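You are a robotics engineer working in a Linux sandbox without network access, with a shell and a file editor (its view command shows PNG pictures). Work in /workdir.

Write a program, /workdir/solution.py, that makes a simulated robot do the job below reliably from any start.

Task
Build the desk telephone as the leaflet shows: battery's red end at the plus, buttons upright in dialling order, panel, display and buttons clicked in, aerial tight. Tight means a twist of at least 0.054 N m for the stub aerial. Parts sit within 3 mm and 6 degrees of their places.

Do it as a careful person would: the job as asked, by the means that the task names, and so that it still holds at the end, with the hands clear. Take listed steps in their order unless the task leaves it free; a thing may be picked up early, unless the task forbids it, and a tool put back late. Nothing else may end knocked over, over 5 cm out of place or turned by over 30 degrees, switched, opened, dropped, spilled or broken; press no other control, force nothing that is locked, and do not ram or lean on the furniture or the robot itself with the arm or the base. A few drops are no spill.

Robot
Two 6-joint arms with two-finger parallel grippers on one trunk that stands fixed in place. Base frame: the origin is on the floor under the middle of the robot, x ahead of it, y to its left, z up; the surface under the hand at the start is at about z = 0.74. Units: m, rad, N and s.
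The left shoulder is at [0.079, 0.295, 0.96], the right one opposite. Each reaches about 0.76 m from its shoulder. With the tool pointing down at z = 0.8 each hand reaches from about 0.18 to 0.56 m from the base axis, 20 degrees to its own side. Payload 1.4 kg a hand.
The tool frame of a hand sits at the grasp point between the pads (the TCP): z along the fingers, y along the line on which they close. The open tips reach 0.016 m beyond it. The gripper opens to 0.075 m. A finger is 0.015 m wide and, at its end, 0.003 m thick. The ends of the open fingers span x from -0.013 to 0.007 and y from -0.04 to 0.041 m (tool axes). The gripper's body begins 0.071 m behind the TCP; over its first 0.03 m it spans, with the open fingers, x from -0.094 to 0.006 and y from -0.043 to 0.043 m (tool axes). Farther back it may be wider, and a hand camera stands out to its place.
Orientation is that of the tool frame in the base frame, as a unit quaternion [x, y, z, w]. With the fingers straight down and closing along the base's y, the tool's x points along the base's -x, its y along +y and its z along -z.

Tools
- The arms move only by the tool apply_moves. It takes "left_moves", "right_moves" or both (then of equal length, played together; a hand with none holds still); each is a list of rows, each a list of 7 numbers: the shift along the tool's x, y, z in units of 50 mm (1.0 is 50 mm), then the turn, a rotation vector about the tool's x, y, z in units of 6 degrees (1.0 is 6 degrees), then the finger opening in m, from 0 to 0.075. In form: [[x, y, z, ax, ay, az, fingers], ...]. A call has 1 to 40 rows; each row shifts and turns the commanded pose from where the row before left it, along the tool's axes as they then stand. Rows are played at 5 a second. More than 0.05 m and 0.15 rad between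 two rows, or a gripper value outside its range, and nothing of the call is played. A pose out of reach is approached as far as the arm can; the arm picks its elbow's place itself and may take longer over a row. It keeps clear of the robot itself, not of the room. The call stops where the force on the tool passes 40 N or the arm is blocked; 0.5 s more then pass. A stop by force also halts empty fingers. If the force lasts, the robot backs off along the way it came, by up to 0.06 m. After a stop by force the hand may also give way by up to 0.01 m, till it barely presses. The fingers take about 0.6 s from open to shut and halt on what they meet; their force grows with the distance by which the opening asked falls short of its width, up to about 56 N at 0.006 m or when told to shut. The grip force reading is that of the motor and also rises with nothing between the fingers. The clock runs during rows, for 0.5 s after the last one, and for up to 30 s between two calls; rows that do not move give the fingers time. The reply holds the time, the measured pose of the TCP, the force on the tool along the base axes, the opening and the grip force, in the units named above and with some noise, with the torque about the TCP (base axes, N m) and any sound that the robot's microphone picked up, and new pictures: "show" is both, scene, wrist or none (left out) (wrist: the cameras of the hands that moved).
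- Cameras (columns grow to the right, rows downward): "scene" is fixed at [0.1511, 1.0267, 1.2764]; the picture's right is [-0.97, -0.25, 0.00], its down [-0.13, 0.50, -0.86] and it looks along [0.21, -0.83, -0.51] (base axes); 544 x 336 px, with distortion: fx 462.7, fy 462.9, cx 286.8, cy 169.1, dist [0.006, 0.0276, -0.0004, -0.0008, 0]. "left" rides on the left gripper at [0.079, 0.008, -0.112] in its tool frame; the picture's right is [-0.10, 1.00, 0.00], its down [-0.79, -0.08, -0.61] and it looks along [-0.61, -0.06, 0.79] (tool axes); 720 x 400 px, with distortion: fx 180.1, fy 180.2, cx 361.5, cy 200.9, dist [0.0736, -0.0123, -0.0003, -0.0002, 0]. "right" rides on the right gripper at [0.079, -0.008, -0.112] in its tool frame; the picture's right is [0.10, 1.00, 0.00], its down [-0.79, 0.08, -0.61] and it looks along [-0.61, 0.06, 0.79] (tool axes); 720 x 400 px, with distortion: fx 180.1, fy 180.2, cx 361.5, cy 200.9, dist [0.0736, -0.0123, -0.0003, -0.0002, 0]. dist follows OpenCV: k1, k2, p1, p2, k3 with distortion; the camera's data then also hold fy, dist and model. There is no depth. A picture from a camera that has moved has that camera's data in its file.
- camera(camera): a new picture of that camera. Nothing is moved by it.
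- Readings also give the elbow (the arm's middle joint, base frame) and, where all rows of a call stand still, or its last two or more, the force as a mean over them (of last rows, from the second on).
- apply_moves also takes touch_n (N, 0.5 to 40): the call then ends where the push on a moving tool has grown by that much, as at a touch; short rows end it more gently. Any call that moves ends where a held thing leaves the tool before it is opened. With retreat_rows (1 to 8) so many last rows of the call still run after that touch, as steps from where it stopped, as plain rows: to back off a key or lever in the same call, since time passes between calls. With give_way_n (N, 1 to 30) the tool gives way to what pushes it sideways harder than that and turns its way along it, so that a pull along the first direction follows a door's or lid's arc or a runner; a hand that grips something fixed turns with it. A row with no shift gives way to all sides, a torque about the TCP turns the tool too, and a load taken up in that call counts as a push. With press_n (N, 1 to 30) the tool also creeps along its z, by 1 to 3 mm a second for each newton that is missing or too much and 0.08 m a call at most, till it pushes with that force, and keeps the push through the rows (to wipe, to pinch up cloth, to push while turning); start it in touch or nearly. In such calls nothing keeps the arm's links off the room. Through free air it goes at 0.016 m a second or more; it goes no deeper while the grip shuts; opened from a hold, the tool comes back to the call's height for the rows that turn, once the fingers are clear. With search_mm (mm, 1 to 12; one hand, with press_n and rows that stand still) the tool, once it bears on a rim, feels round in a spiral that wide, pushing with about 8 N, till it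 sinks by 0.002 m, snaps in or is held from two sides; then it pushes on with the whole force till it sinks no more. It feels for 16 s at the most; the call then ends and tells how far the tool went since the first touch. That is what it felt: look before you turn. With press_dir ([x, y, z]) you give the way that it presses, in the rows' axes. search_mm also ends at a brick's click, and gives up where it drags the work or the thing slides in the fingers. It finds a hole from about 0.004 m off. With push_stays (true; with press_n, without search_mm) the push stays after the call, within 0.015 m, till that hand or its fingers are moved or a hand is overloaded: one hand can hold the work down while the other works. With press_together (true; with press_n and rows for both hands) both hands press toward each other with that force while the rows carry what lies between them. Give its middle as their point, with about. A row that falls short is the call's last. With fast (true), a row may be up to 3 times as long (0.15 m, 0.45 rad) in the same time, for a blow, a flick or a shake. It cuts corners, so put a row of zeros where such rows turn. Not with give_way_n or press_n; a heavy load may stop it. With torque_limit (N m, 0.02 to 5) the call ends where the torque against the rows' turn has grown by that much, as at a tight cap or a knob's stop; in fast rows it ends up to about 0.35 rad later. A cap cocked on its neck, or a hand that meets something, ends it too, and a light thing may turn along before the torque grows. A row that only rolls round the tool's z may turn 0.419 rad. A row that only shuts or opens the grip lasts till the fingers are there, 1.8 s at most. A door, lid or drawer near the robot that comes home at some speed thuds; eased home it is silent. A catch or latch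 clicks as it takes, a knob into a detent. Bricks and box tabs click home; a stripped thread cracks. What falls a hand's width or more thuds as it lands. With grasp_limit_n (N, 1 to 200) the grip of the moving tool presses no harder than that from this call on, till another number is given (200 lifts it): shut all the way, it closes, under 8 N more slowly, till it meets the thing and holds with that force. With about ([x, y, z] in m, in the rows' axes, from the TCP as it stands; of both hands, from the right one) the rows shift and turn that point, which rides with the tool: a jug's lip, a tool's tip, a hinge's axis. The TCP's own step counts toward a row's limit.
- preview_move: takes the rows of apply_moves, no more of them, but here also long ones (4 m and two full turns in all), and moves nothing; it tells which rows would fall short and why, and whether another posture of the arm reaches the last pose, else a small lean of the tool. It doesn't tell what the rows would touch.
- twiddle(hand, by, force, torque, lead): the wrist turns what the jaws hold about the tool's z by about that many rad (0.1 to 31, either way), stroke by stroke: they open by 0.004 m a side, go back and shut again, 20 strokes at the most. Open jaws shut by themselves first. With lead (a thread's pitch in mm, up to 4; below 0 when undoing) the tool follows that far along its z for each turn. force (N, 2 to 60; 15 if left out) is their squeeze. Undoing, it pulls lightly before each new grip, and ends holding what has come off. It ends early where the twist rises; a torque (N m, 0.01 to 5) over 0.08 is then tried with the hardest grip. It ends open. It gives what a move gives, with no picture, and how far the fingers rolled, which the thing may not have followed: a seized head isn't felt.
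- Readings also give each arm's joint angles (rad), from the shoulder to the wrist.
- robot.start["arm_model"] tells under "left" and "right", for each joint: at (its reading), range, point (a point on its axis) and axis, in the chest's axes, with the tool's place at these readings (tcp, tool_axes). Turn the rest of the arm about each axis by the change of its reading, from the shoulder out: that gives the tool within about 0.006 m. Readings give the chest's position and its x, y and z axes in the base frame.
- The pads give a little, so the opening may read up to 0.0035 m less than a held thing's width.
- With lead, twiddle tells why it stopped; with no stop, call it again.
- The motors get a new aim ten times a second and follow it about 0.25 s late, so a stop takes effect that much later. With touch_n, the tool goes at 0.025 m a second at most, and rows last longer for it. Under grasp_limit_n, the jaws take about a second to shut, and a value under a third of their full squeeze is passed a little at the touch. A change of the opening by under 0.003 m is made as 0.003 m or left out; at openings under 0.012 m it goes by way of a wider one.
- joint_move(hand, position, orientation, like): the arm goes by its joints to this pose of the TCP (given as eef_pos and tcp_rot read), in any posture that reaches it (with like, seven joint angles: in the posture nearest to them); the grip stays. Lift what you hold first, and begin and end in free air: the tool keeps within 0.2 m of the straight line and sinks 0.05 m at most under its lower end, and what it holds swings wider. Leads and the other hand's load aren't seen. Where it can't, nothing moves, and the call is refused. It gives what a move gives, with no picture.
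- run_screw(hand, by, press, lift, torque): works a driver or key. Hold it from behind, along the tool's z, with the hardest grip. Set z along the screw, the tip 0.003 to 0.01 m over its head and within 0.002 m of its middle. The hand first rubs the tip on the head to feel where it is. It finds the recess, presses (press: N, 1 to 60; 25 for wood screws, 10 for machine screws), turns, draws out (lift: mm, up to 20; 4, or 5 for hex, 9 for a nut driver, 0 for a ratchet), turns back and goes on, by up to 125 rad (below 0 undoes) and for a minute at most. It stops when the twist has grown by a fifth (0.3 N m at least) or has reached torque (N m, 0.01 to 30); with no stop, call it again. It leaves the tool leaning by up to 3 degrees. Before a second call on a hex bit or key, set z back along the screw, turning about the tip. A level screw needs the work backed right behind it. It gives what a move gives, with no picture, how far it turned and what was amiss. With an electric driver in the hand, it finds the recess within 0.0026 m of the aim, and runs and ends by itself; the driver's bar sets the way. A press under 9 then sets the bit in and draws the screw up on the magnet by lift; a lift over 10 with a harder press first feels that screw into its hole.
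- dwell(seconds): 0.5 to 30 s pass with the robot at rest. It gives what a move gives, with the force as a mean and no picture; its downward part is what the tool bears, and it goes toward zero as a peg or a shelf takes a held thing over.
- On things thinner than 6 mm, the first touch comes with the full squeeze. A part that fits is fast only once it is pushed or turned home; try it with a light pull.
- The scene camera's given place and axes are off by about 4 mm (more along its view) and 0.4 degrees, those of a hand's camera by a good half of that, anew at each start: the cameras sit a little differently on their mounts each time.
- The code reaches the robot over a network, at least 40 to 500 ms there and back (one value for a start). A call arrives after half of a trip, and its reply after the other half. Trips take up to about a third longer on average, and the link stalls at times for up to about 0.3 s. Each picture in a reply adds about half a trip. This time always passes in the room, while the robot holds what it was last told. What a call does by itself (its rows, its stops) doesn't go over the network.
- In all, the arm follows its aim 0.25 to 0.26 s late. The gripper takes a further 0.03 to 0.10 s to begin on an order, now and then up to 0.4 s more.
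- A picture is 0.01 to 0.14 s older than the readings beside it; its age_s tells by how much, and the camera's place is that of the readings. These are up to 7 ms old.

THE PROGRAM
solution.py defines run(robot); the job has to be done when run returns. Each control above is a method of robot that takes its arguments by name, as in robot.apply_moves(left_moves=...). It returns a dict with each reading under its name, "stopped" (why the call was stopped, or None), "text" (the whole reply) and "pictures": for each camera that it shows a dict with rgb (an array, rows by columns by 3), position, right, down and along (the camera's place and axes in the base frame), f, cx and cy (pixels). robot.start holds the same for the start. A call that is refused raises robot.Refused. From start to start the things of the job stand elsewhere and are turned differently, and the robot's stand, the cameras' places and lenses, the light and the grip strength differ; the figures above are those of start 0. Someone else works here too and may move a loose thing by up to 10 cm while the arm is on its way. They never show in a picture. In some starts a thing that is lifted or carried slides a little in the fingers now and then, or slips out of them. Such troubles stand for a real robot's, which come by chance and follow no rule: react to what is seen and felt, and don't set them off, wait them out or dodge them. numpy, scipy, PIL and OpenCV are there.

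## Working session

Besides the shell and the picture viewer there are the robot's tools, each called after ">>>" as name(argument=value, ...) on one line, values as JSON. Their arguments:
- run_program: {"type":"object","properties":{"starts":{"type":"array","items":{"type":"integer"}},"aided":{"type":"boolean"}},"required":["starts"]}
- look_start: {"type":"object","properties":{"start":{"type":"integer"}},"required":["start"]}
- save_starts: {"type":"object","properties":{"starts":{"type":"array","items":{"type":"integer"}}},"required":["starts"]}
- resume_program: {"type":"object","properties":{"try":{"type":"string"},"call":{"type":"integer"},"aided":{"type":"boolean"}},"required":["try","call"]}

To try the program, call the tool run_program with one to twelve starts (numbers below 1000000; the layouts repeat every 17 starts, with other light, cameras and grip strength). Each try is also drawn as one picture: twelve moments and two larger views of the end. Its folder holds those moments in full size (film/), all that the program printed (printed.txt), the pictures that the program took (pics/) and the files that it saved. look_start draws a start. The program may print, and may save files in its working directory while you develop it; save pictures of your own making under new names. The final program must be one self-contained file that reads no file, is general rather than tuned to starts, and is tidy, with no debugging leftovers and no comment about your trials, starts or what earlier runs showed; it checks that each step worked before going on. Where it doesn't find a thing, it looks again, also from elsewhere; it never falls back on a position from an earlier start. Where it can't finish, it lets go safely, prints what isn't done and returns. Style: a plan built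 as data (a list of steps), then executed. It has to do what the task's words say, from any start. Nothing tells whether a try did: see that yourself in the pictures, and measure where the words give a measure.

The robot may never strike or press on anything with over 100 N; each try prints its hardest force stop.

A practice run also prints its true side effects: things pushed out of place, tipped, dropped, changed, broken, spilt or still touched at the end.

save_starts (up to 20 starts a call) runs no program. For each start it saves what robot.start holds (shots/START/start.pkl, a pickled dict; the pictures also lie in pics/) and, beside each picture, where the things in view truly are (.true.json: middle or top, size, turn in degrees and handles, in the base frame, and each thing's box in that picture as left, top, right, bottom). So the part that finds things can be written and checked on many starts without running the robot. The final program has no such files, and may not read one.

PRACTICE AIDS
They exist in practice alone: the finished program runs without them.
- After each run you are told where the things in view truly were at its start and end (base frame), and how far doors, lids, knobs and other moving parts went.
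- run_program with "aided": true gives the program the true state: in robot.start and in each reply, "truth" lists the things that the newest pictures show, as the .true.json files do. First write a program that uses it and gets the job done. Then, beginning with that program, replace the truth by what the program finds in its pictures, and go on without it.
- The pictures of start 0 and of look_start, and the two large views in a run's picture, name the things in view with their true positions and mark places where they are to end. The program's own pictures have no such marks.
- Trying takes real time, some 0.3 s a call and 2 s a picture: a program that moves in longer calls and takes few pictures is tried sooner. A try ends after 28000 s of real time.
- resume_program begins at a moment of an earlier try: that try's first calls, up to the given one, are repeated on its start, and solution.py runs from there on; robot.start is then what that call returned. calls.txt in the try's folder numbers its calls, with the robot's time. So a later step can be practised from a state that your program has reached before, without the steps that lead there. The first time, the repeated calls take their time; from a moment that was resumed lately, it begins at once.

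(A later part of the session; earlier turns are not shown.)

>>> run_program(starts=[138,139,141,143,144,145])

```text
start 138: the program ran to its end; ended at 1828 s after 940 calls; force stops 0; side effects: none; picture: runs/040_start138/film.png
truly, at the start (base frame, m): telephone base middle [0.465, -0.02, 0.758], turned -90.0 degrees; phone cell pack middle [0.364, 0.308, 0.752], turned -77.0 degrees; round loudspeaker middle [0.325, 0.38, 0.753], turned -3.0 degrees; main circuit board middle [0.598, -0.225, 0.759], turned -90.0 degrees; cordless handset middle [0.505, 0.387, 0.764], turned 72.0 degrees; keypad panel middle [0.465, 0.18, 0.758], turned -90.0 degrees; display unit middle [0.445, -0.392, 0.755], turned -179.0 degrees; number one button middle [0.332, -0.33, 0.753], turned 50.0 degrees; number two button middle [0.478, -0.233, 0.753], turned 171.0 degrees; number three button middle [0.373, -0.252, 0.753], turned 176.0 degrees; number four button middle [0.448, -0.318, 0.753], turned -178.0 degrees; number five button middle [0.41, -0.232, 0.754], turned -97.0 degrees; number six button middle [0.5, -0.155, 0.753], turned 7.0 degrees; call button middle [0.393, -0.161, 0.753], turned 106.0 degrees; number seven button middle [0.462, -0.284, 0.754], turned -96.0 degrees; number eight button middle [0.317, -0.157, 0.753], turned 28.0 degrees
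truly, at the end (base frame, m): telephone base middle [0.411, -0.042, 0.758], turned -171.0 degrees; cordless handset middle [0.477, -0.032, 0.78], turned 9.0 degrees; keypad panel middle [0.383, -0.047, 0.778], turned -171.0 degrees; display unit middle [0.406, -0.104, 0.789], turned -172.0 degrees; number one button middle [0.434, -0.053, 0.781], turned -171.0 degrees; number two button middle [0.403, -0.058, 0.781], turned -171.0 degrees; number three button middle [0.371, -0.063, 0.781], turned -171.0 degrees; number four button middle [0.43, -0.026, 0.781], turned -171.0 degrees; number five button middle [0.398, -0.031, 0.781], turned -171.0 degrees; number six button middle [0.367, -0.036, 0.781], turned -172.0 degrees; call button middle [0.339, -0.068, 0.781], turned -171.0 degrees; number seven button middle [0.426, 0.0, 0.781], turned -171.0 degrees; number eight button middle [0.394, -0.005, 0.781], turned -171.0 degrees; number nine button middle [0.363, -0.009, 0.781], turned -171.0 degrees; star button middle [0.422, 0.027, 0.781], turned -171.0 degrees; number zero button middle [0.39, 0.022, 0.781], turned -172.0 degrees
Trouble on the way to fit button 2: the button 2 sits badly in the fingers.
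The telephone is built.
calls 940 cpu 190 MB 814

start 139: the program ran to its end; ended at 2549 s after 1218 calls; force stops 0; side effects: none; picture: runs/040_start139/film.png
truly, at the start (base frame, m): telephone base middle [0.507, 0.075, 0.758], turned 158.0 degrees; phone cell pack middle [0.521, 0.404, 0.752], turned -23.0 degrees; round loudspeaker middle [0.44, 0.477, 0.753], turned -159.0 degrees; main circuit board middle [0.648, -0.125, 0.759], turned -90.0 degrees; cordless handset middle [0.619, 0.472, 0.764], turned -19.0 degrees; keypad panel middle [0.515, 0.28, 0.758], turned -90.0 degrees; display unit middle [0.659, -0.239, 0.755], turned -96.0 degrees; number one button middle [0.428, -0.218, 0.753], turned -85.0 degrees; number two button middle [0.531, -0.124, 0.753], turned 75.0 degrees; number three button middle [0.408, -0.132, 0.754], turned -91.0 degrees; number four button middle [0.542, -0.23, 0.753], turned -115.0 degrees; number five button middle [0.46, -0.132, 0.754], turned -97.0 degrees; number six button middle [0.586, -0.082, 0.753], turned 174.0 degrees; call button middle [0.46, -0.08, 0.754], turned -87.0 degrees; number seven button middle [0.512, -0.184, 0.754], turned -96.0 degrees; number eight button middle [0.343, -0.003, 0.75], turned 164.0 degrees
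truly, at the end (base frame, m): telephone base middle [0.452, 0.107, 0.758], turned 177.0 degrees; cordless handset middle [0.518, 0.103, 0.78], turned 177.0 degrees; keypad panel middle [0.423, 0.108, 0.778], turned 177.0 degrees; display unit middle [0.434, 0.048, 0.789], turned 177.0 degrees; number one button middle [0.472, 0.092, 0.781], turned 177.0 degrees; number two button middle [0.44, 0.094, 0.781], turned 177.0 degrees; number three button middle [0.408, 0.095, 0.781], turned 177.0 degrees; number four button middle [0.474, 0.119, 0.781], turned 177.0 degrees; number five button middle [0.442, 0.121, 0.781], turned 177.0 degrees; number six button middle [0.41, 0.122, 0.781], turned 177.0 degrees; call button middle [0.376, 0.097, 0.781], turned 177.0 degrees; number seven button middle [0.475, 0.146, 0.781], turned 177.0 degrees; number eight button middle [0.443, 0.148, 0.781], turned 177.0 degrees; number nine button middle [0.411, 0.149, 0.781], turned 177.0 degrees; star button middle [0.476, 0.173, 0.781], turned 177.0 degrees; number zero button middle [0.444, 0.175, 0.781], turned 177.0 degrees
Looking for the display.
Trouble on the way to lay the handset in its cradle: the handset does not go in.
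The telephone is built.
calls 1218 cpu 223 MB 810

start 141: the program ran to its end; ended at 2097 s after 962 calls; force stops 0; side effects: none; picture: runs/040_start141/film.png
truly, at the start (base frame, m): telephone base middle [0.49, 0.085, 0.758], turned -2.0 degrees; phone cell pack middle [0.379, 0.391, 0.752], turned -25.0 degrees; round loudspeaker middle [0.328, 0.477, 0.753], turned -16.0 degrees; main circuit board middle [0.545, -0.139, 0.759], turned -90.0 degrees; cordless handset middle [0.265, 0.356, 0.764], turned -175.0 degrees; keypad panel middle [0.411, 0.266, 0.758], turned -90.0 degrees; display unit middle [0.351, -0.322, 0.755], turned -18.0 degrees; number one button middle [0.305, -0.25, 0.754], turned -94.0 degrees; number two button middle [0.409, -0.146, 0.754], turned -86.0 degrees; number three button middle [0.314, -0.176, 0.753], turned 26.0 degrees; number four button middle [0.452, -0.227, 0.753], turned 120.0 degrees; number five button middle [0.379, -0.148, 0.753], turned 103.0 degrees; number six button middle [0.471, -0.077, 0.753], turned 111.0 degrees; call button middle [0.385, -0.057, 0.753], turned 37.0 degrees; number seven button middle [0.409, -0.198, 0.754], turned -96.0 degrees; number eight button middle [0.253, -0.055, 0.753], turned -89.0 degrees
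truly, at the end (base frame, m): telephone base middle [0.354, 0.07, 0.758], turned -84.0 degrees; cordless handset middle [0.346, 0.136, 0.78], turned 96.0 degrees; keypad panel middle [0.357, 0.041, 0.778], turned -84.0 degrees; display unit middle [0.416, 0.062, 0.789], turned -84.0 degrees; number one button middle [0.366, 0.092, 0.781], turned -84.0 degrees; number two button middle [0.369, 0.061, 0.781], turned -83.0 degrees; number three button middle [0.373, 0.029, 0.781], turned -83.0 degrees; number four button middle [0.339, 0.089, 0.781], turned -84.0 degrees; number five button middle [0.343, 0.058, 0.781], turned -84.0 degrees; number six button middle [0.346, 0.026, 0.781], turned -84.0 degrees; call button middle [0.377, -0.003, 0.781], turned -83.0 degrees; number seven button middle [0.312, 0.086, 0.781], turned -84.0 degrees; number eight button middle [0.316, 0.055, 0.781], turned -84.0 degrees; number nine button middle [0.319, 0.023, 0.781], turned -84.0 degrees; star button middle [0.285, 0.083, 0.781], turned -84.0 degrees; number zero button middle [0.289, 0.052, 0.781], turned -84.0 degrees
Looking for the button 9.
The telephone is built.
calls 962 cpu 239 MB 924

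start 143: the program ran to its end; ended at 1709 s after 848 calls; force stops 0; side effects: none; picture: runs/040_start143/film.png
truly, at the start (base frame, m): telephone base middle [0.465, 0.03, 0.758], turned -90.0 degrees; phone cell pack middle [0.353, 0.434, 0.752], turned 21.0 degrees; round loudspeaker middle [0.321, 0.265, 0.753], turned 138.0 degrees; main circuit board middle [0.598, -0.175, 0.759], turned -90.0 degrees; cordless handset middle [0.585, 0.386, 0.764], turned 40.0 degrees; keypad panel middle [0.465, 0.23, 0.758], turned -90.0 degrees; display unit middle [0.384, -0.387, 0.755], turned 102.0 degrees; number one button middle [0.358, -0.286, 0.754], turned -94.0 degrees; number two button middle [0.448, -0.191, 0.753], turned -43.0 degrees; number three button middle [0.361, -0.2, 0.753], turned 95.0 degrees; number four button middle [0.496, -0.261, 0.753], turned 149.0 degrees; number five button middle [0.41, -0.182, 0.754], turned -97.0 degrees; number six button middle [0.519, -0.115, 0.753], turned 15.0 degrees; call button middle [0.384, -0.135, 0.753], turned 172.0 degrees; number seven button middle [0.488, -0.219, 0.753], turned 172.0 degrees; number eight button middle [0.306, -0.047, 0.753], turned -41.0 degrees
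truly, at the end (base frame, m): telephone base middle [0.435, -0.009, 0.758], turned -140.0 degrees; cordless handset middle [0.486, 0.033, 0.78], turned 40.0 degrees; keypad panel middle [0.412, -0.027, 0.778], turned -141.0 degrees; display unit middle [0.461, -0.065, 0.789], turned -140.0 degrees; number one button middle [0.46, -0.006, 0.781], turned -141.0 degrees; number two button middle [0.435, -0.027, 0.781], turned -141.0 degrees; number three button middle [0.41, -0.047, 0.781], turned -141.0 degrees; number four button middle [0.443, 0.014, 0.781], turned -141.0 degrees; number five button middle [0.418, -0.006, 0.781], turned -140.0 degrees; number six button middle [0.393, -0.026, 0.781], turned -141.0 degrees; call button middle [0.386, -0.067, 0.781], turned -140.0 degrees; number seven button middle [0.425, 0.035, 0.781], turned -140.0 degrees; number eight button middle [0.401, 0.015, 0.781], turned -140.0 degrees; number nine button middle [0.376, -0.005, 0.781], turned -140.0 degrees; star button middle [0.408, 0.056, 0.781], turned -141.0 degrees; number zero button middle [0.384, 0.036, 0.781], turned -140.0 degrees
The telephone is built.
calls 848 cpu 203 MB 874

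start 144: the program ran to its end; ended at 1861 s after 891 calls; force stops 0; side effects: none; picture: runs/040_start144/film.png
truly, at the start (base frame, m): telephone base middle [0.44, -0.032, 0.758], turned -176.0 degrees; phone cell pack middle [0.395, 0.295, 0.752], turned -51.0 degrees; round loudspeaker middle [0.495, 0.417, 0.751], turned 0.0 degrees; main circuit board middle [0.648, -0.225, 0.759], turned -90.0 degrees; cordless handset middle [0.515, 0.298, 0.764], turned -90.0 degrees; keypad panel middle [0.515, 0.18, 0.758], turned -90.0 degrees; display unit middle [0.625, -0.35, 0.755], turned -75.0 degrees; number one button middle [0.408, -0.336, 0.754], turned -94.0 degrees; number two button middle [0.512, -0.232, 0.754], turned -86.0 degrees; number three button middle [0.424, -0.22, 0.753], turned -33.0 degrees; number four button middle [0.546, -0.328, 0.753], turned 2.0 degrees; number five button middle [0.46, -0.232, 0.754], turned -97.0 degrees; number six button middle [0.589, -0.149, 0.753], turned -163.0 degrees; call button middle [0.46, -0.18, 0.754], turned -87.0 degrees; number seven button middle [0.5, -0.28, 0.753], turned 111.0 degrees; number eight button middle [0.362, -0.177, 0.753], turned -82.0 degrees
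truly, at the end (base frame, m): telephone base middle [0.437, -0.033, 0.758], turned -177.0 degrees; cordless handset middle [0.503, -0.031, 0.78], turned -177.0 degrees; keypad panel middle [0.408, -0.035, 0.778], turned -177.0 degrees; display unit middle [0.424, -0.094, 0.789], turned -177.0 degrees; number one button middle [0.458, -0.046, 0.781], turned -178.0 degrees; number two button middle [0.426, -0.048, 0.781], turned -177.0 degrees; number three button middle [0.394, -0.049, 0.781], turned -177.0 degrees; number four button middle [0.457, -0.019, 0.781], turned -178.0 degrees; number five button middle [0.425, -0.021, 0.781], turned -178.0 degrees; number six button middle [0.393, -0.022, 0.781], turned -177.0 degrees; call button middle [0.362, -0.051, 0.781], turned -177.0 degrees; number seven button middle [0.456, 0.008, 0.781], turned -178.0 degrees; number eight button middle [0.424, 0.006, 0.781], turned -177.0 degrees; number nine button middle [0.392, 0.005, 0.781], turned -178.0 degrees; star button middle [0.454, 0.035, 0.781], turned -177.0 degrees; number zero button middle [0.423, 0.033, 0.781], turned -178.0 degrees
Trouble on the way to fit the panel: the panel is not where it was.
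Looking for the panel.
Looking for the display.
Looking for the aerial.
The telephone is built.
calls 891 cpu 169 MB 708

start 145: the program ran to its end; ended at 1598 s after 838 calls; force stops 0; side effects: none; picture: runs/040_start145/film.png
truly, at the start (base frame, m): telephone base middle [0.402, 0.018, 0.758], turned -174.0 degrees; phone cell pack middle [0.42, 0.43, 0.752], turned 89.0 degrees; round loudspeaker middle [0.312, 0.471, 0.751], turned -34.0 degrees; main circuit board middle [0.598, -0.175, 0.759], turned -90.0 degrees; cordless handset middle [0.465, 0.348, 0.764], turned -90.0 degrees; keypad panel middle [0.465, 0.23, 0.758], turned -90.0 degrees; display unit middle [0.599, -0.399, 0.755], turned 71.0 degrees; number one button middle [0.375, -0.274, 0.753], turned -61.0 degrees; number two button middle [0.462, -0.182, 0.754], turned -86.0 degrees; number three button middle [0.358, -0.182, 0.754], turned -91.0 degrees; number four button middle [0.462, -0.286, 0.754], turned -89.0 degrees; number five button middle [0.41, -0.182, 0.754], turned -97.0 degrees; number six button middle [0.535, -0.156, 0.753], turned 40.0 degrees; call button middle [0.423, -0.106, 0.753], turned -170.0 degrees; number seven button middle [0.462, -0.234, 0.754], turned -96.0 degrees; number eight button middle [0.322, -0.153, 0.753], turned 119.0 degrees
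truly, at the end (base frame, m): telephone base middle [0.392, 0.01, 0.758], turned -91.0 degrees; cordless handset middle [0.393, 0.076, 0.78], turned -91.0 degrees; keypad panel middle [0.391, -0.019, 0.778], turned -91.0 degrees; display unit middle [0.451, -0.006, 0.789], turned -91.0 degrees; number one button middle [0.406, 0.031, 0.781], turned -91.0 degrees; number two button middle [0.406, -0.001, 0.781], turned -92.0 degrees; number three button middle [0.405, -0.033, 0.781], turned -91.0 degrees; number four button middle [0.379, 0.031, 0.781], turned -91.0 degrees; number five button middle [0.379, -0.001, 0.781], turned -92.0 degrees; number six button middle [0.378, -0.033, 0.781], turned -91.0 degrees; call button middle [0.404, -0.065, 0.781], turned -91.0 degrees; number seven button middle [0.352, 0.032, 0.781], turned -92.0 degrees; number eight button middle [0.352, 0.0, 0.781], turned -91.0 degrees; number nine button middle [0.351, -0.032, 0.781], turned -92.0 degrees; star button middle [0.325, 0.032, 0.781], turned -92.0 degrees; number zero button middle [0.325, 0.0, 0.781], turned -91.0 degrees
Trouble on the way to fit the display: the right arm can't reach there.
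Looking for the display.
The telephone is built.
calls 838 cpu 185 MB 809
```

```bash
cd /workdir; awk '/STEP lay the/{f=1} f' runs/040_start139/notes.txt | grep -v "seen mat" | sed 's/  */ /g' | grep -v "press\|sway" | cut -c1-130 | head -70; grep -B6 -A12 "check aerial" runs/040_start144/notes.txt | sed 's/  */ /g' | cut -c1-150 | head -40
```

```text
#1047 STEP lay the handset in its cradle
#1047 hop handset 3.32 41 [0 0]
#1049 take handset left lean 39 sup 0.82 [ 0.1 0.3 -0.7 0.4 -0.2 0.8]
#1053 grip [-1. -0.2 -0.7 0. 0.6 0. ] w 37.5 sup 0.69 [ 0.7 -0.4 -1.1 0.4 -0.2 0.3] sz 0.39
#1056 held 0.55 -> 0.59 [-0.6 -0.2 -0.5 -0.2 0.6 -0.1] 0.07
#1058 put z 0.1 -0.06 tilt 0
#1062 lies 0.86 [ 0.2 -2.4 -0. 0. 0. 0.2]
#1062 hop handset 0.06 None [0 0]
#1064 take handset left lean 0 sup 0.77 [ 0.1 -2.1 -0.1 0. -0. -0.2]
#1070 grip [ 0.5 0.1 -0.9 0.1 0.1 0.2] w 37.5 sup 0.76 [0. 0. 0.1 0.1 0.3 0.1] sz 0.25
#1073 held 0.32 -> 0.52 [-0.9 -0.2 -0.8 0.1 -1.9 -0.3] 0.36
#1073 sight off [-3. 0.6 24.7 0. 0.1 0.3] push -1.38
#1075 held 0.32 -> 0.53 [-0.8 -0.3 -1.3 -0.1 -1.7 -0.4] 0.42
#1075 sight off [ 0.7 1.6 14.4 1.6 -0.2 0.8] push -0.37
#1079 settled in 4 [ 0.1 -0.5 0.5 -0.1 -0. -0. ]
#1080 kin [-0.4 -0.7 6. -0.2 -0.1 0. ] 
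#1094 held 0.28 -> 0.50 [-0.8 -0.4 -2.7 0. -1.6 -0.1] 0.64
#1094 sight off [ 1. 0.3 10. 0.5 -0.6 0.1] push 5.85
#1097 held 0.42 -> 0.49 [-0.6 -0. -1.3 0.1 -1.1 -0.2] 0.10
#1097 sight off [-1.9 2.2 19.3 -0. 0.2 0.4] push 0.01
#1099 settled in 2 [ 0.4 -0.5 0.4 -0. 0.2 0.4]
#1100 kin [-0. -0.9 6. -0.5 0.4 0.4] 
#1114 held 0.41 -> 0.52 [-0.7 -0.3 -2.1 -0. -1.5 0.2] 0.25
#1114 sight off [ 1. -0.6 7.4 -0.6 -0.4 0.5] push 4.74
#1117 held 0.40 -> 0.50 [ 0.6 -0.1 -2.6 -0. 1.1 -0.4] 0.18
#1117 sight off [-2.7 -0.7 20.8 -0.2 -0.2 0.3] push 0.08
#1119 settled in 2 [ 0.3 -0.3 0.1 -0.1 -0.3 0.3]
#1120 kin [-0.1 -0.1 6.4 -0.3 0.1 0.3] 
#1135 held 0.39 -> 0.53 [-0.8 -0.4 -1.3 -0.1 -1.6 0.3] 0.27
#1135 sight off [ 1.1 -0.7 7.5 -1. -0.8 0.5] push 5.45
#1138 held 0.52 -> 0.57 [-0.6 -0.1 -0.5 -0. -1.2 0.1] 0.06
#1138 sight off [-0.2 1.3 20. -0.2 0.2 0.5] push 0.15
#1140 settled in 2 [-0.2 -0. -0.4 -0.2 0.2 0.6]
#1141 kin [-0.8 -0.4 6.5 -0.8 0.3 0.5] 
#1156 held 0.37 -> 0.52 [-0.8 -0.4 -2.6 0. -1.7 0.2] 0.43
#1156 sight off [ 1.2 0.3 9.8 0.8 -0.5 0.2] push 3.91
#1159 held 0.44 -> 0.50 [-0.6 -0. -1.2 0.1 -1.1 -0.1] 0.09
#1159 sight off [-1.6 0.5 19. -0. 0.4 0.5] push 0.39
#1165 settled in 6 [-0.6 -0.5 -0.3 -0. 0.2 0.4]
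#1166 kin [-0.2 -1.1 7.2 -0.2 0.4 0.4] 
#1180 held 0.38 -> 0.50 [-0.9 -0.3 -2.4 0. -1.8 0.2] 0.34
#1180 sight off [ 0.9 -0.7 7.2 -0.9 -0.3 0.5] push 4.67
#1181 TROUBLE lay the handset in its cradle the handset does not go in
#1184 held 0.41 -> 0.72 [-0.1 0.1 6.6 0. -0.1 0.6] 1.36
#1186 put z 0.2 1.14 tilt 2
#1190 lies 0.77 [ 0.5 -0.8 0.2 -0. 0. 0.1]
#1192 hop handset 0.06 None [0 0]
#1194 take handset left lean 0 sup 0.77 [-0.1 -0.3 -0. 0. 0. 0. ]
#1198 grip [-0.5 -0.2 -1.8 0. 0.4 0.1] w 37.5 sup 0.69 [-0.8 0.1 -0.1 0.1 0.1 -0. ] sz 0.28
#1201 held 0.65 -> 0.66 [ 0. -0.1 0.1 0. 0.3 0.1] 0.00
#1201 sight off [-1.8 4.1 26.7 0.1 -0.3 0.2] push 0.12
#1203 held 0.59 -> 0.66 [ 0.4 -0.2 0. 0.1 1.2 0. ] 0.06
#1203 sight off [-0.1 0.9 12.8 0.2 0. 0.2] push -0.81
#1205 settled in 2 [ 0.5 -0.4 -0.6 0.3 0.1 0.3]
#1206 kin [-0.5 -0.3 4.1 0.2 0.2 0.2] 
#1210 held 0.56 -> 0.58 [ 0. -0.1 0.6 -0. 0.1 0.1] 0.01
#1210 sight off [-0.4 -0.6 0.9 -0.2 0.4 0.4] push 7.38
#1214 done handset 0.67 [-0.5 -0.2 -0.2 0.6 0.4 0.3] 0.9 []
#1214 STEP take the hands clear
#179 seen mat 0.89 [0. 0.] cam [-0.9 0.8 0.7 0.3 0.1 0.1] aeri:6 1:87 2:68 3:79 call:74 4:80 6:89 7:72 8:78 0:89 [ 0. 0. -0.]
#181 seen mat 0.88 [0. 0.] cam [-0.5 -1.5 -1.1 -0. 0. -0.2] aeri:25 1:91 2:73 3:90 call:85 6:94 7:91 0:85 [ 0. 0. -0.]
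#183 seen mat 0.90 [0. 0.] cam [-0.5 -0.1 -0. 0. 0.1 -0. ] aeri:11 1:71 2:82 3:73 call:69 6:84 7:65 0:74 None
#183 Finder 0.67/0.74 0.09/0.24 0.08/0.19 0.08/0.17
#183 found display [ 0.64 -0.34 0.76] False
#185 seen mat 0.91 [0. 0.] cam [ 0.3 -0. -0.2 -0. 0.1 0.1] disp:79 aeri:7 1:65 2:70 3:79 call:68 6:87 7:61 0:76 None
#185 check aerial 0.00 [-1.46 0.7 0.27]
#187 seen mat 0.90 [0. 0.] cam [-0. 0.8 -0. 0.1 0.1 0.1] disp:88 1:89 2:80 3:91 call:82 4:92 6:87 7:82 8:90 [ 0. 0. -0.]
#189 seen mat 0.91 [0. 0.] cam [ 0.2 -2.1 0.6 -0. 0.1 -0.3] disp:84 1:94 2:93 3:92 call:92 6:87 7:95 [ 0. 0. -0.]
#191 seen mat 0.91 [0. 0.] cam [-0.4 -0.5 0.4 0.2 -0. -0.1] disp:79 1:73 2:80 3:74 call:82 6:76 7:80 8:75 0:73 None
#191 Finder 0.68/0.76 0.47/0.18 0.07/0.19 0.06/0.14
#191 found aerial [ 0.59 -0.4 0.75] False
#191 hop display 1.95 6 [0 0]
#193 seen mat 0.76 [1. 0.] cam [ 0.5 1.5 1.3 -0.1 0.2 0.1] disp:81 aeri:62 6:89 *:67 [ 0. 0. -0.]
#193 take display right lean 29 sup 0.81 [-0.5 0.2 -0.1 0.2 -0.4 -0.1]
#197 seen mat 0.49 [0. 1.] cam [ 0.1 0.1 0.3 -0. 0.1 0.1] disp:84 aeri:63 6:66 *:60 None
#197 grip [-0.1 -0.2 -0.7 0.4 0.1 0. ] w 30.8 sup 0.82 [ 0.2 -0. -0.2 0.1 -0.2 0.1] sz 0.40
#200 seen mat 0.74 [0. 0.] cam [ 1. 0.5 1.5 -0.3 0.1 0.1] aeri:68 3:71 call:64 7:70 None
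#200 held 0.72 -> 0.72 [-0.1 -0. -0.2 0.1 -0.2 0. ] 0.00
```

View /workdir/runs/040_start139/film.png

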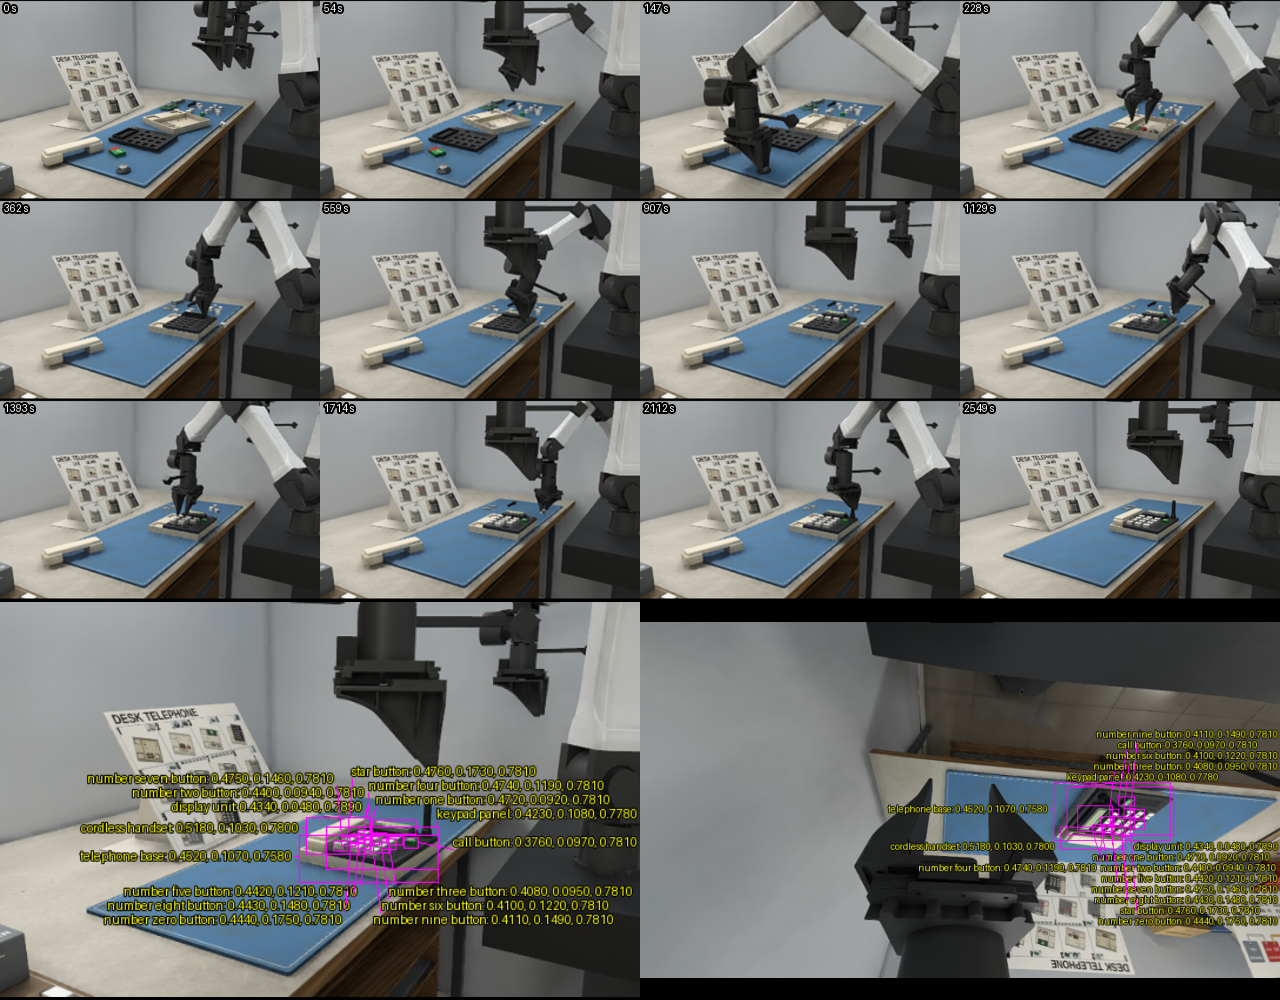

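```bash
cd /workdir; ls; ls src dev; wc -l src/*.py; cat dev/mk.sh
```

```text
__pycache__
dev
old
pics
runs
shots
solution.py
src
start0
tools_truth.py
dev:
ba.py
ba0.py
calls.py
data.py
ex1.py
ex10.py
ex11.py
ex12.py
ex2.py
ex3.py
ex4.py
ex5.py
ex6.py
ex7.py
ex8.py
ex9.py
exlib.py
g_collect.py
g_collect8.py
g_make.py
grips.py
harness.py
held_collect.py
ins.py
kin0.py
known0.py
lib0.py
load.py
mk.sh
models.py
n.sh
pv.py
r_collect.py
r_eval.py
replay.py
resume.sh
save.sh
sheet.py
snap.py
state.py
t_drift.py
t_drift2.py
t_eight.py
t_false.py
t_find.py
t_fing.py
t_fing2.py
t_hand.py
t_heap.py
t_held.py
t_held2.py
t_held3.py
t_held4.py
t_lag.py
t_lag2.py
t_look.py
t_over.py
t_ph.py
t_plan.py
t_rails.py
t_read.py
t_sup.py
t_why.py
t_why2.py
t_why3.py
track.py
tw_lib.py
tw_lib2.py
v5.py
vis0.py
widths.py
x_aer.py
x_drop.py
xarm.py

src:
a_geo.py
b_shape.py
c_chain.py
d_view.py
e_hand.py
f_calib.py
g_parts.py
h_arm.py
i_room.py
j_world.py
k_find.py
ka_read.py
l_route.py
m_look.py
n_skills.py
o_plan.py
    90 src/a_geo.py
   129 src/b_shape.py
    75 src/c_chain.py
   257 src/d_view.py
    53 src/e_hand.py
   100 src/f_calib.py
   248 src/g_parts.py
   216 src/h_arm.py
    53 src/i_room.py
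   245 src/j_world.py
   207 src/k_find.py
   141 src/ka_read.py
   150 src/l_route.py
   201 src/m_look.py
   329 src/n_skills.py
    88 src/o_plan.py
  2582 total
#!/bin/bash
# mk.sh [dev files]: development build;  mk.sh final: the clean one
cd /workdir
if [ "$1" = final ]; then cat src/*.py | grep -v '#D$' > solution.py
else cat src/*.py > solution.py; printf '\n\nmain = run\n' >> solution.py; cat "$@" dev/harness.py >> solution.py; fi
python -m py_compile solution.py
```

```bash
cd /workdir; cat src/h_arm.py
```

```text
# ---------------------------------------------------------------- moving an arm

RESTS = {"left": flat_pose(0.24, 0.45, 1.0, 30) @ spin("y", 180), "right": shift(0.25, -0.31, 1.0) @ spin("y", 180)}
SWAYS = [(3, 0), (-3, 0), (0, 3), (0, -3), (4, -3), (4, 3), (-4, 3), (-4, -3)]  # mm along the tool's x and y


class Trouble(Exception):
    """A step did not go as it should."""


class Halted(Trouble):
    """A move was stopped on its way."""


class Sounds(list):
    """The words for what has been heard since a part was last taken up."""

    @property
    def clicked(self):
        return self.count("snap") + self.count("click") > self.count("pop")


def tool_reading(reply, side):
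    return pose(reply[side + "_eef_pos"], Rotation.from_quat(reply[side + "_tcp_rot"]).as_matrix())


class Arm:
    """One arm. `T` is where its tool truly is; `read` and `aim` are its measured and its commanded pose.

    The part that is `held` by its `grip` lies at `hold` in the tool's frame, where pictures show it with `clearness`.
    """

    def __init__(self, robot, side, sounds):
        start = robot.start
        self.robot, self.side, self.sounds = robot, side, sounds
        self.chain = Chain(start["arm_model"][side], pose(start["chest position"], np.array(start["chest axes"]).T))
        self.calibration = Calibration(self.chain)
        self.take(start)
        self.aim, self.opening = self.read, OPEN
        self.mount = inverse(self.read) @ View(start["pictures"][side]).T
        self.held = self.hold = self.grip = self.clearness = None
        self.mat_tone = np.log([90, 120, 155])

    def take(self, reply):
        self.reply = reply
        self.read = tool_reading(reply, self.side)
        self.sounds += re.findall("[a-z]+", reply.get("heard") or "")
        self.width = reply[self.side + "_width"]
        self.push = reply.get(self.side + "_mean force", reply[self.side + "_force"])[2]

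    @property
    def T(self):
        return self.calibration.truth(self.read)[0]

    @property
    def holding(self):
        return self.held is not None and self.width > max(self.held.kind.widths[self.grip] - 0.006, 0.0012)

    def own_view(self, view):
        """A picture of this hand's camera in the tool's frame, where only the gripper hides anything."""
        own = view.from_hand(self.mount)
        own.blockers = [Body(gripper(round(self.width / MM)), np.eye(4))]
        return own

    def fit_held(self, view, hold, doubt=None):
        """Fits the held part to a picture, given how it may lie off a hold, about the pinch. Also returns the support."""
        pinch = lever(shift(z=TIP / 2), hold)
        body = Body(self.held.shape, hold, None if doubt is None else pinch @ doubt @ pinch.T)
        support = adjust([self.own_view(view)], [body], (1,) if doubt is None else (3, 2, 1.5, 1, 1))[0][0]
        return body.T, support

    def watch_held(self, view, slides=range(13)):
        """Keeps the known hold unless the picture clearly shows that the part has slid or pivoted between the jaws.

        It may have slid down by one of the `slides` (mm). It pivots only under its weight, unless it may have been
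        pushed up. Returns whether the part shows at all.
        """
        own, shape, before = self.own_view(view), self.held.shape, self.fit_held(view, self.hold)[1]
        downward = np.r_[-self.T[2, :3] * [1, 0, 1], 0, 0, 0] * MM
        doubt = spread(0.3, [0.4, 2, 0.4]) + 4 * np.outer(downward, downward)
        hold, after = self.fit_held(view, self.hold, doubt)
        if slides and after < 0.75 * self.clearness:
            options, shown = [], len(own.seen(Body(shape, self.hold)))
            for pitch in np.arange(-20, 21) * 2:
                body = Body(shape, shift(z=TIP / 2) @ spin("y", pitch) @ shift(z=-TIP / 2) @ self.hold)
                sinking = (body.middle - apply(self.hold, shape.middle)) @ downward[:3] / MM
                if min(slides) < 0 or sinking >= 0.008 * abs(pitch) * DEG:
                    scores, amount = agreement([own], body, np.outer(slides, downward), 12)
                    options += [(score / amount, 0.006 * abs(pitch) + 0.01 * abs(slide), nudge(body.T, slide * downward))
                                for score, slide in zip(scores, slides)]
            merit = after + 0.1
            for _, oddness, guess in sorted(options, key=lambda option: option[1] - option[0])[:4]:
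                other, support = self.fit_held(view, guess, doubt + spread([0.7, 0, 0.7], 0))
                support *= min(1.0, len(own.seen(Body(shape, other))) / max(1, shown))
                if support - oddness > merit:
                    hold, after, merit = other, support, support - oddness
        moved = own.project(apply(hold, shape.points)) - own.project(apply(self.hold, shape.points))
        note('      held %.2f -> %.2f' % (before, after), mmdeg(gap(hold, self.hold)), '%.2f' % ((after - before) * np.sqrt(2 * np.mean(moved ** 2))))  #D
        if after > before + 0.1 and (after - before) * np.sqrt(2 * np.mean(moved ** 2)) > 0.4:
            self.hold = hold
        return max(before, after) > min(0.3, 0.5 * self.clearness)

    def command(self, aims, rest=0, **options):
        """Leads the commanded pose through the aims, in straight lines, and stays for `rest` rows."""
        rows = []
        for aim in aims:
            start, change = self.aim, gap(aim, self.aim)
            count = int(max(1, np.ceil(np.linalg.norm(change[:3]) / 0.047), np.ceil(np.linalg.norm(change[3:]) / 0.14)))
            for k in range(count):
                step = inverse(self.aim) @ nudge(start, change * (k + 1) / count)
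                along, about = step[:3, 3].round(4), rotvec(step).round(4)
                rows.append([*(along / 0.05).tolist(), *(about / (6 * DEG)).tolist(), self.opening])
                self.aim = self.aim @ pose(along, rotation(about))
        rows += [[0, 0, 0, 0, 0, 0, self.opening]] * rest
        for first in range(0, len(rows), 40):
            self.take(self.robot.apply_moves(**{self.side + "_moves": rows[first:first + 40]}, **options))
            if self.reply["stopped"] or any("out of reach" in key for key in self.reply):
                note('   SHORT', mmdeg(gap(self.aim, self.read)), extra(self.reply))  #D
                far, self.aim = apart(self.aim, self.read, 25, 7), self.read
                if self.reply["stopped"] or far or first + 40 < len(rows):
                    raise Halted(f"the {self.side} arm was held up: {self.reply['stopped'] or 'out of reach'}")
            if self.held and not self.holding:
                raise Trouble(f"the {self.held.name} has left the fingers")

    def mend_aim(self):
        """In free air: allows for rows that the robot has cut short, which leaves its aim about where the tool is."""
        if apart(self.aim, self.read, 11, 3.5):
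            note('   MEND', mmdeg(gap(self.aim, self.read)))  #D
            self.aim = self.read

    def set_fingers(self, opening, rest=3):
        self.opening = float(np.clip(opening, 0, OPEN))
        self.command([], rest)

    def step(self, T, rise=0.0, rest=2):
        """Moves the aim by what lies between the tool and a true pose nearby.

        With `rise` it comes down from that far above, so that the joints' friction acts alike every time.
        """
        target = self.calibration.reading(T)
        if self.chain.solve(target)[1] < -0.12:
            raise Trouble(f"the {self.side} arm can't reach there")
        aim = nudge(self.aim, gap(target, self.read))
        if np.linalg.norm(gap(aim, target)[:3]) > 0.022:
            raise Trouble(f"something is in the {self.side} hand's way")
        self.command([shift(z=rise * share) @ aim for share in ((1, 1, 0.75, 0.5, 0.25, 0) if rise else (0,))], rest)

    def within_reach(self, T):
        """T, or where the arm has no room for that, T with the tool leaning a little to or from the shoulder."""
        sideways = unit(np.cross(UP, T[:3, 3] - self.chain.points[0]))
        poses = np.array([nudge(T, np.r_[0, 0, 0, lean * DEG * sideways]) for lean in (0, -2, 2, -4, 4, -7, 7, -11, 11)])
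        return poses[np.minimum(self.calibration.postures(poses)[1], 0.03).argmax()]

    def lift(self, height):
        goal = self.calibration.reading(self.within_reach(shift(z=height) @ self.T))
        try:
            self.command([goal])
        except Halted:
            if self.held or "left the tool" not in str(self.reply["stopped"]):
                raise
            self.command([goal])

    def error(self, T, point):
        """By how much a point of the tool has still to move to be where it is at T."""
        return apply(T, point) - apply(self.T, point)

    def settle(self, T, within=1.0, turn=1.0, point=(0, 0, TIP), tries=6):
        """Corrects till a point of the tool is `within` so many mm of where it is at T, and the tool within `turn`
        degrees. Returns whether it got there."""
        for attempt in range(tries + 1):
            error = self.error(T, point)
            askew = np.linalg.norm(gap(T, self.T)[3:]) > turn * DEG and attempt < tries / 2
            if not askew and np.linalg.norm(error * [1, 1, 0.5]) < within * MM * (1 + 0.1 * attempt):
                return True
            if attempt < tries:
                sideways = unit(np.cross(UP, self.T[:3, 3] - self.chain.points[0]))
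                held_back = (error - sideways * (sideways @ error)) * (0.4 if np.linalg.norm(error) < 0.004 else 0)
                self.step(shift(*-held_back) @ (T if askew else shift(*error) @ self.T), 0.008)
                if self.push > 12:
                    raise Trouble(f"the {self.side} hand came down on something")
        return False

    def press(self, force):
        """Pushes down in steps, up to that force or till something clicks."""
        start, depth = self.aim, 0.0
        downward = gap(self.calibration.reading(shift(z=-0.01) @ self.T), self.read) / 0.01
        while not self.sounds.clicked and self.push < force - 1 and depth < 0.035:
            depth += np.clip((force - self.push) / 3000, 0.0015, 0.004)
            self.command([nudge(start, downward * depth)], 3)
            note('      press %.1f' % (depth / MM), self.reply.get(self.side + '_mean force'), (self.T[:3, 3] / MM).round(1), extra(self.reply))  #D

    def feel(self, seat, is_in):
        """Bears on what the held part has met, and sways toward its seat and then to one side after another, till
        its offset from the seat says that it `is_in`."""
        def offset():
            return (self.T @ self.hold - seat)[:3, 3]

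        self.press(8)
        homeward, swayed = -offset() * [1, 1, 0], np.zeros(3)
        sways = apply(spin("z", yaw_of(self.T)), np.c_[SWAYS, np.zeros(len(SWAYS))] * MM)
        for sway in (unit(homeward) * min(np.linalg.norm(homeward) + 0.003, 0.006), *sways):
            if self.sounds.clicked or is_in(offset()):
                break
            self.command([shift(*sway - swayed + (self.push - 7) / 2500 * UP) @ self.aim], 2)
            note('      sway', sway / MM, self.reply.get(self.side + '_mean force'), (offset() / MM).round(1), extra(self.reply))  #D
            swayed = sway
            self.press(7)
        if swayed.any():
            self.command([shift(*-swayed / 2) @ self.aim], 2)

    def ease(self):
        """Takes back most of a push, but never so much that the hand pulls."""
        if self.push > 5:
            self.command([nudge(self.read, gap(self.aim, self.read) * 4 / self.push)], 2)
```

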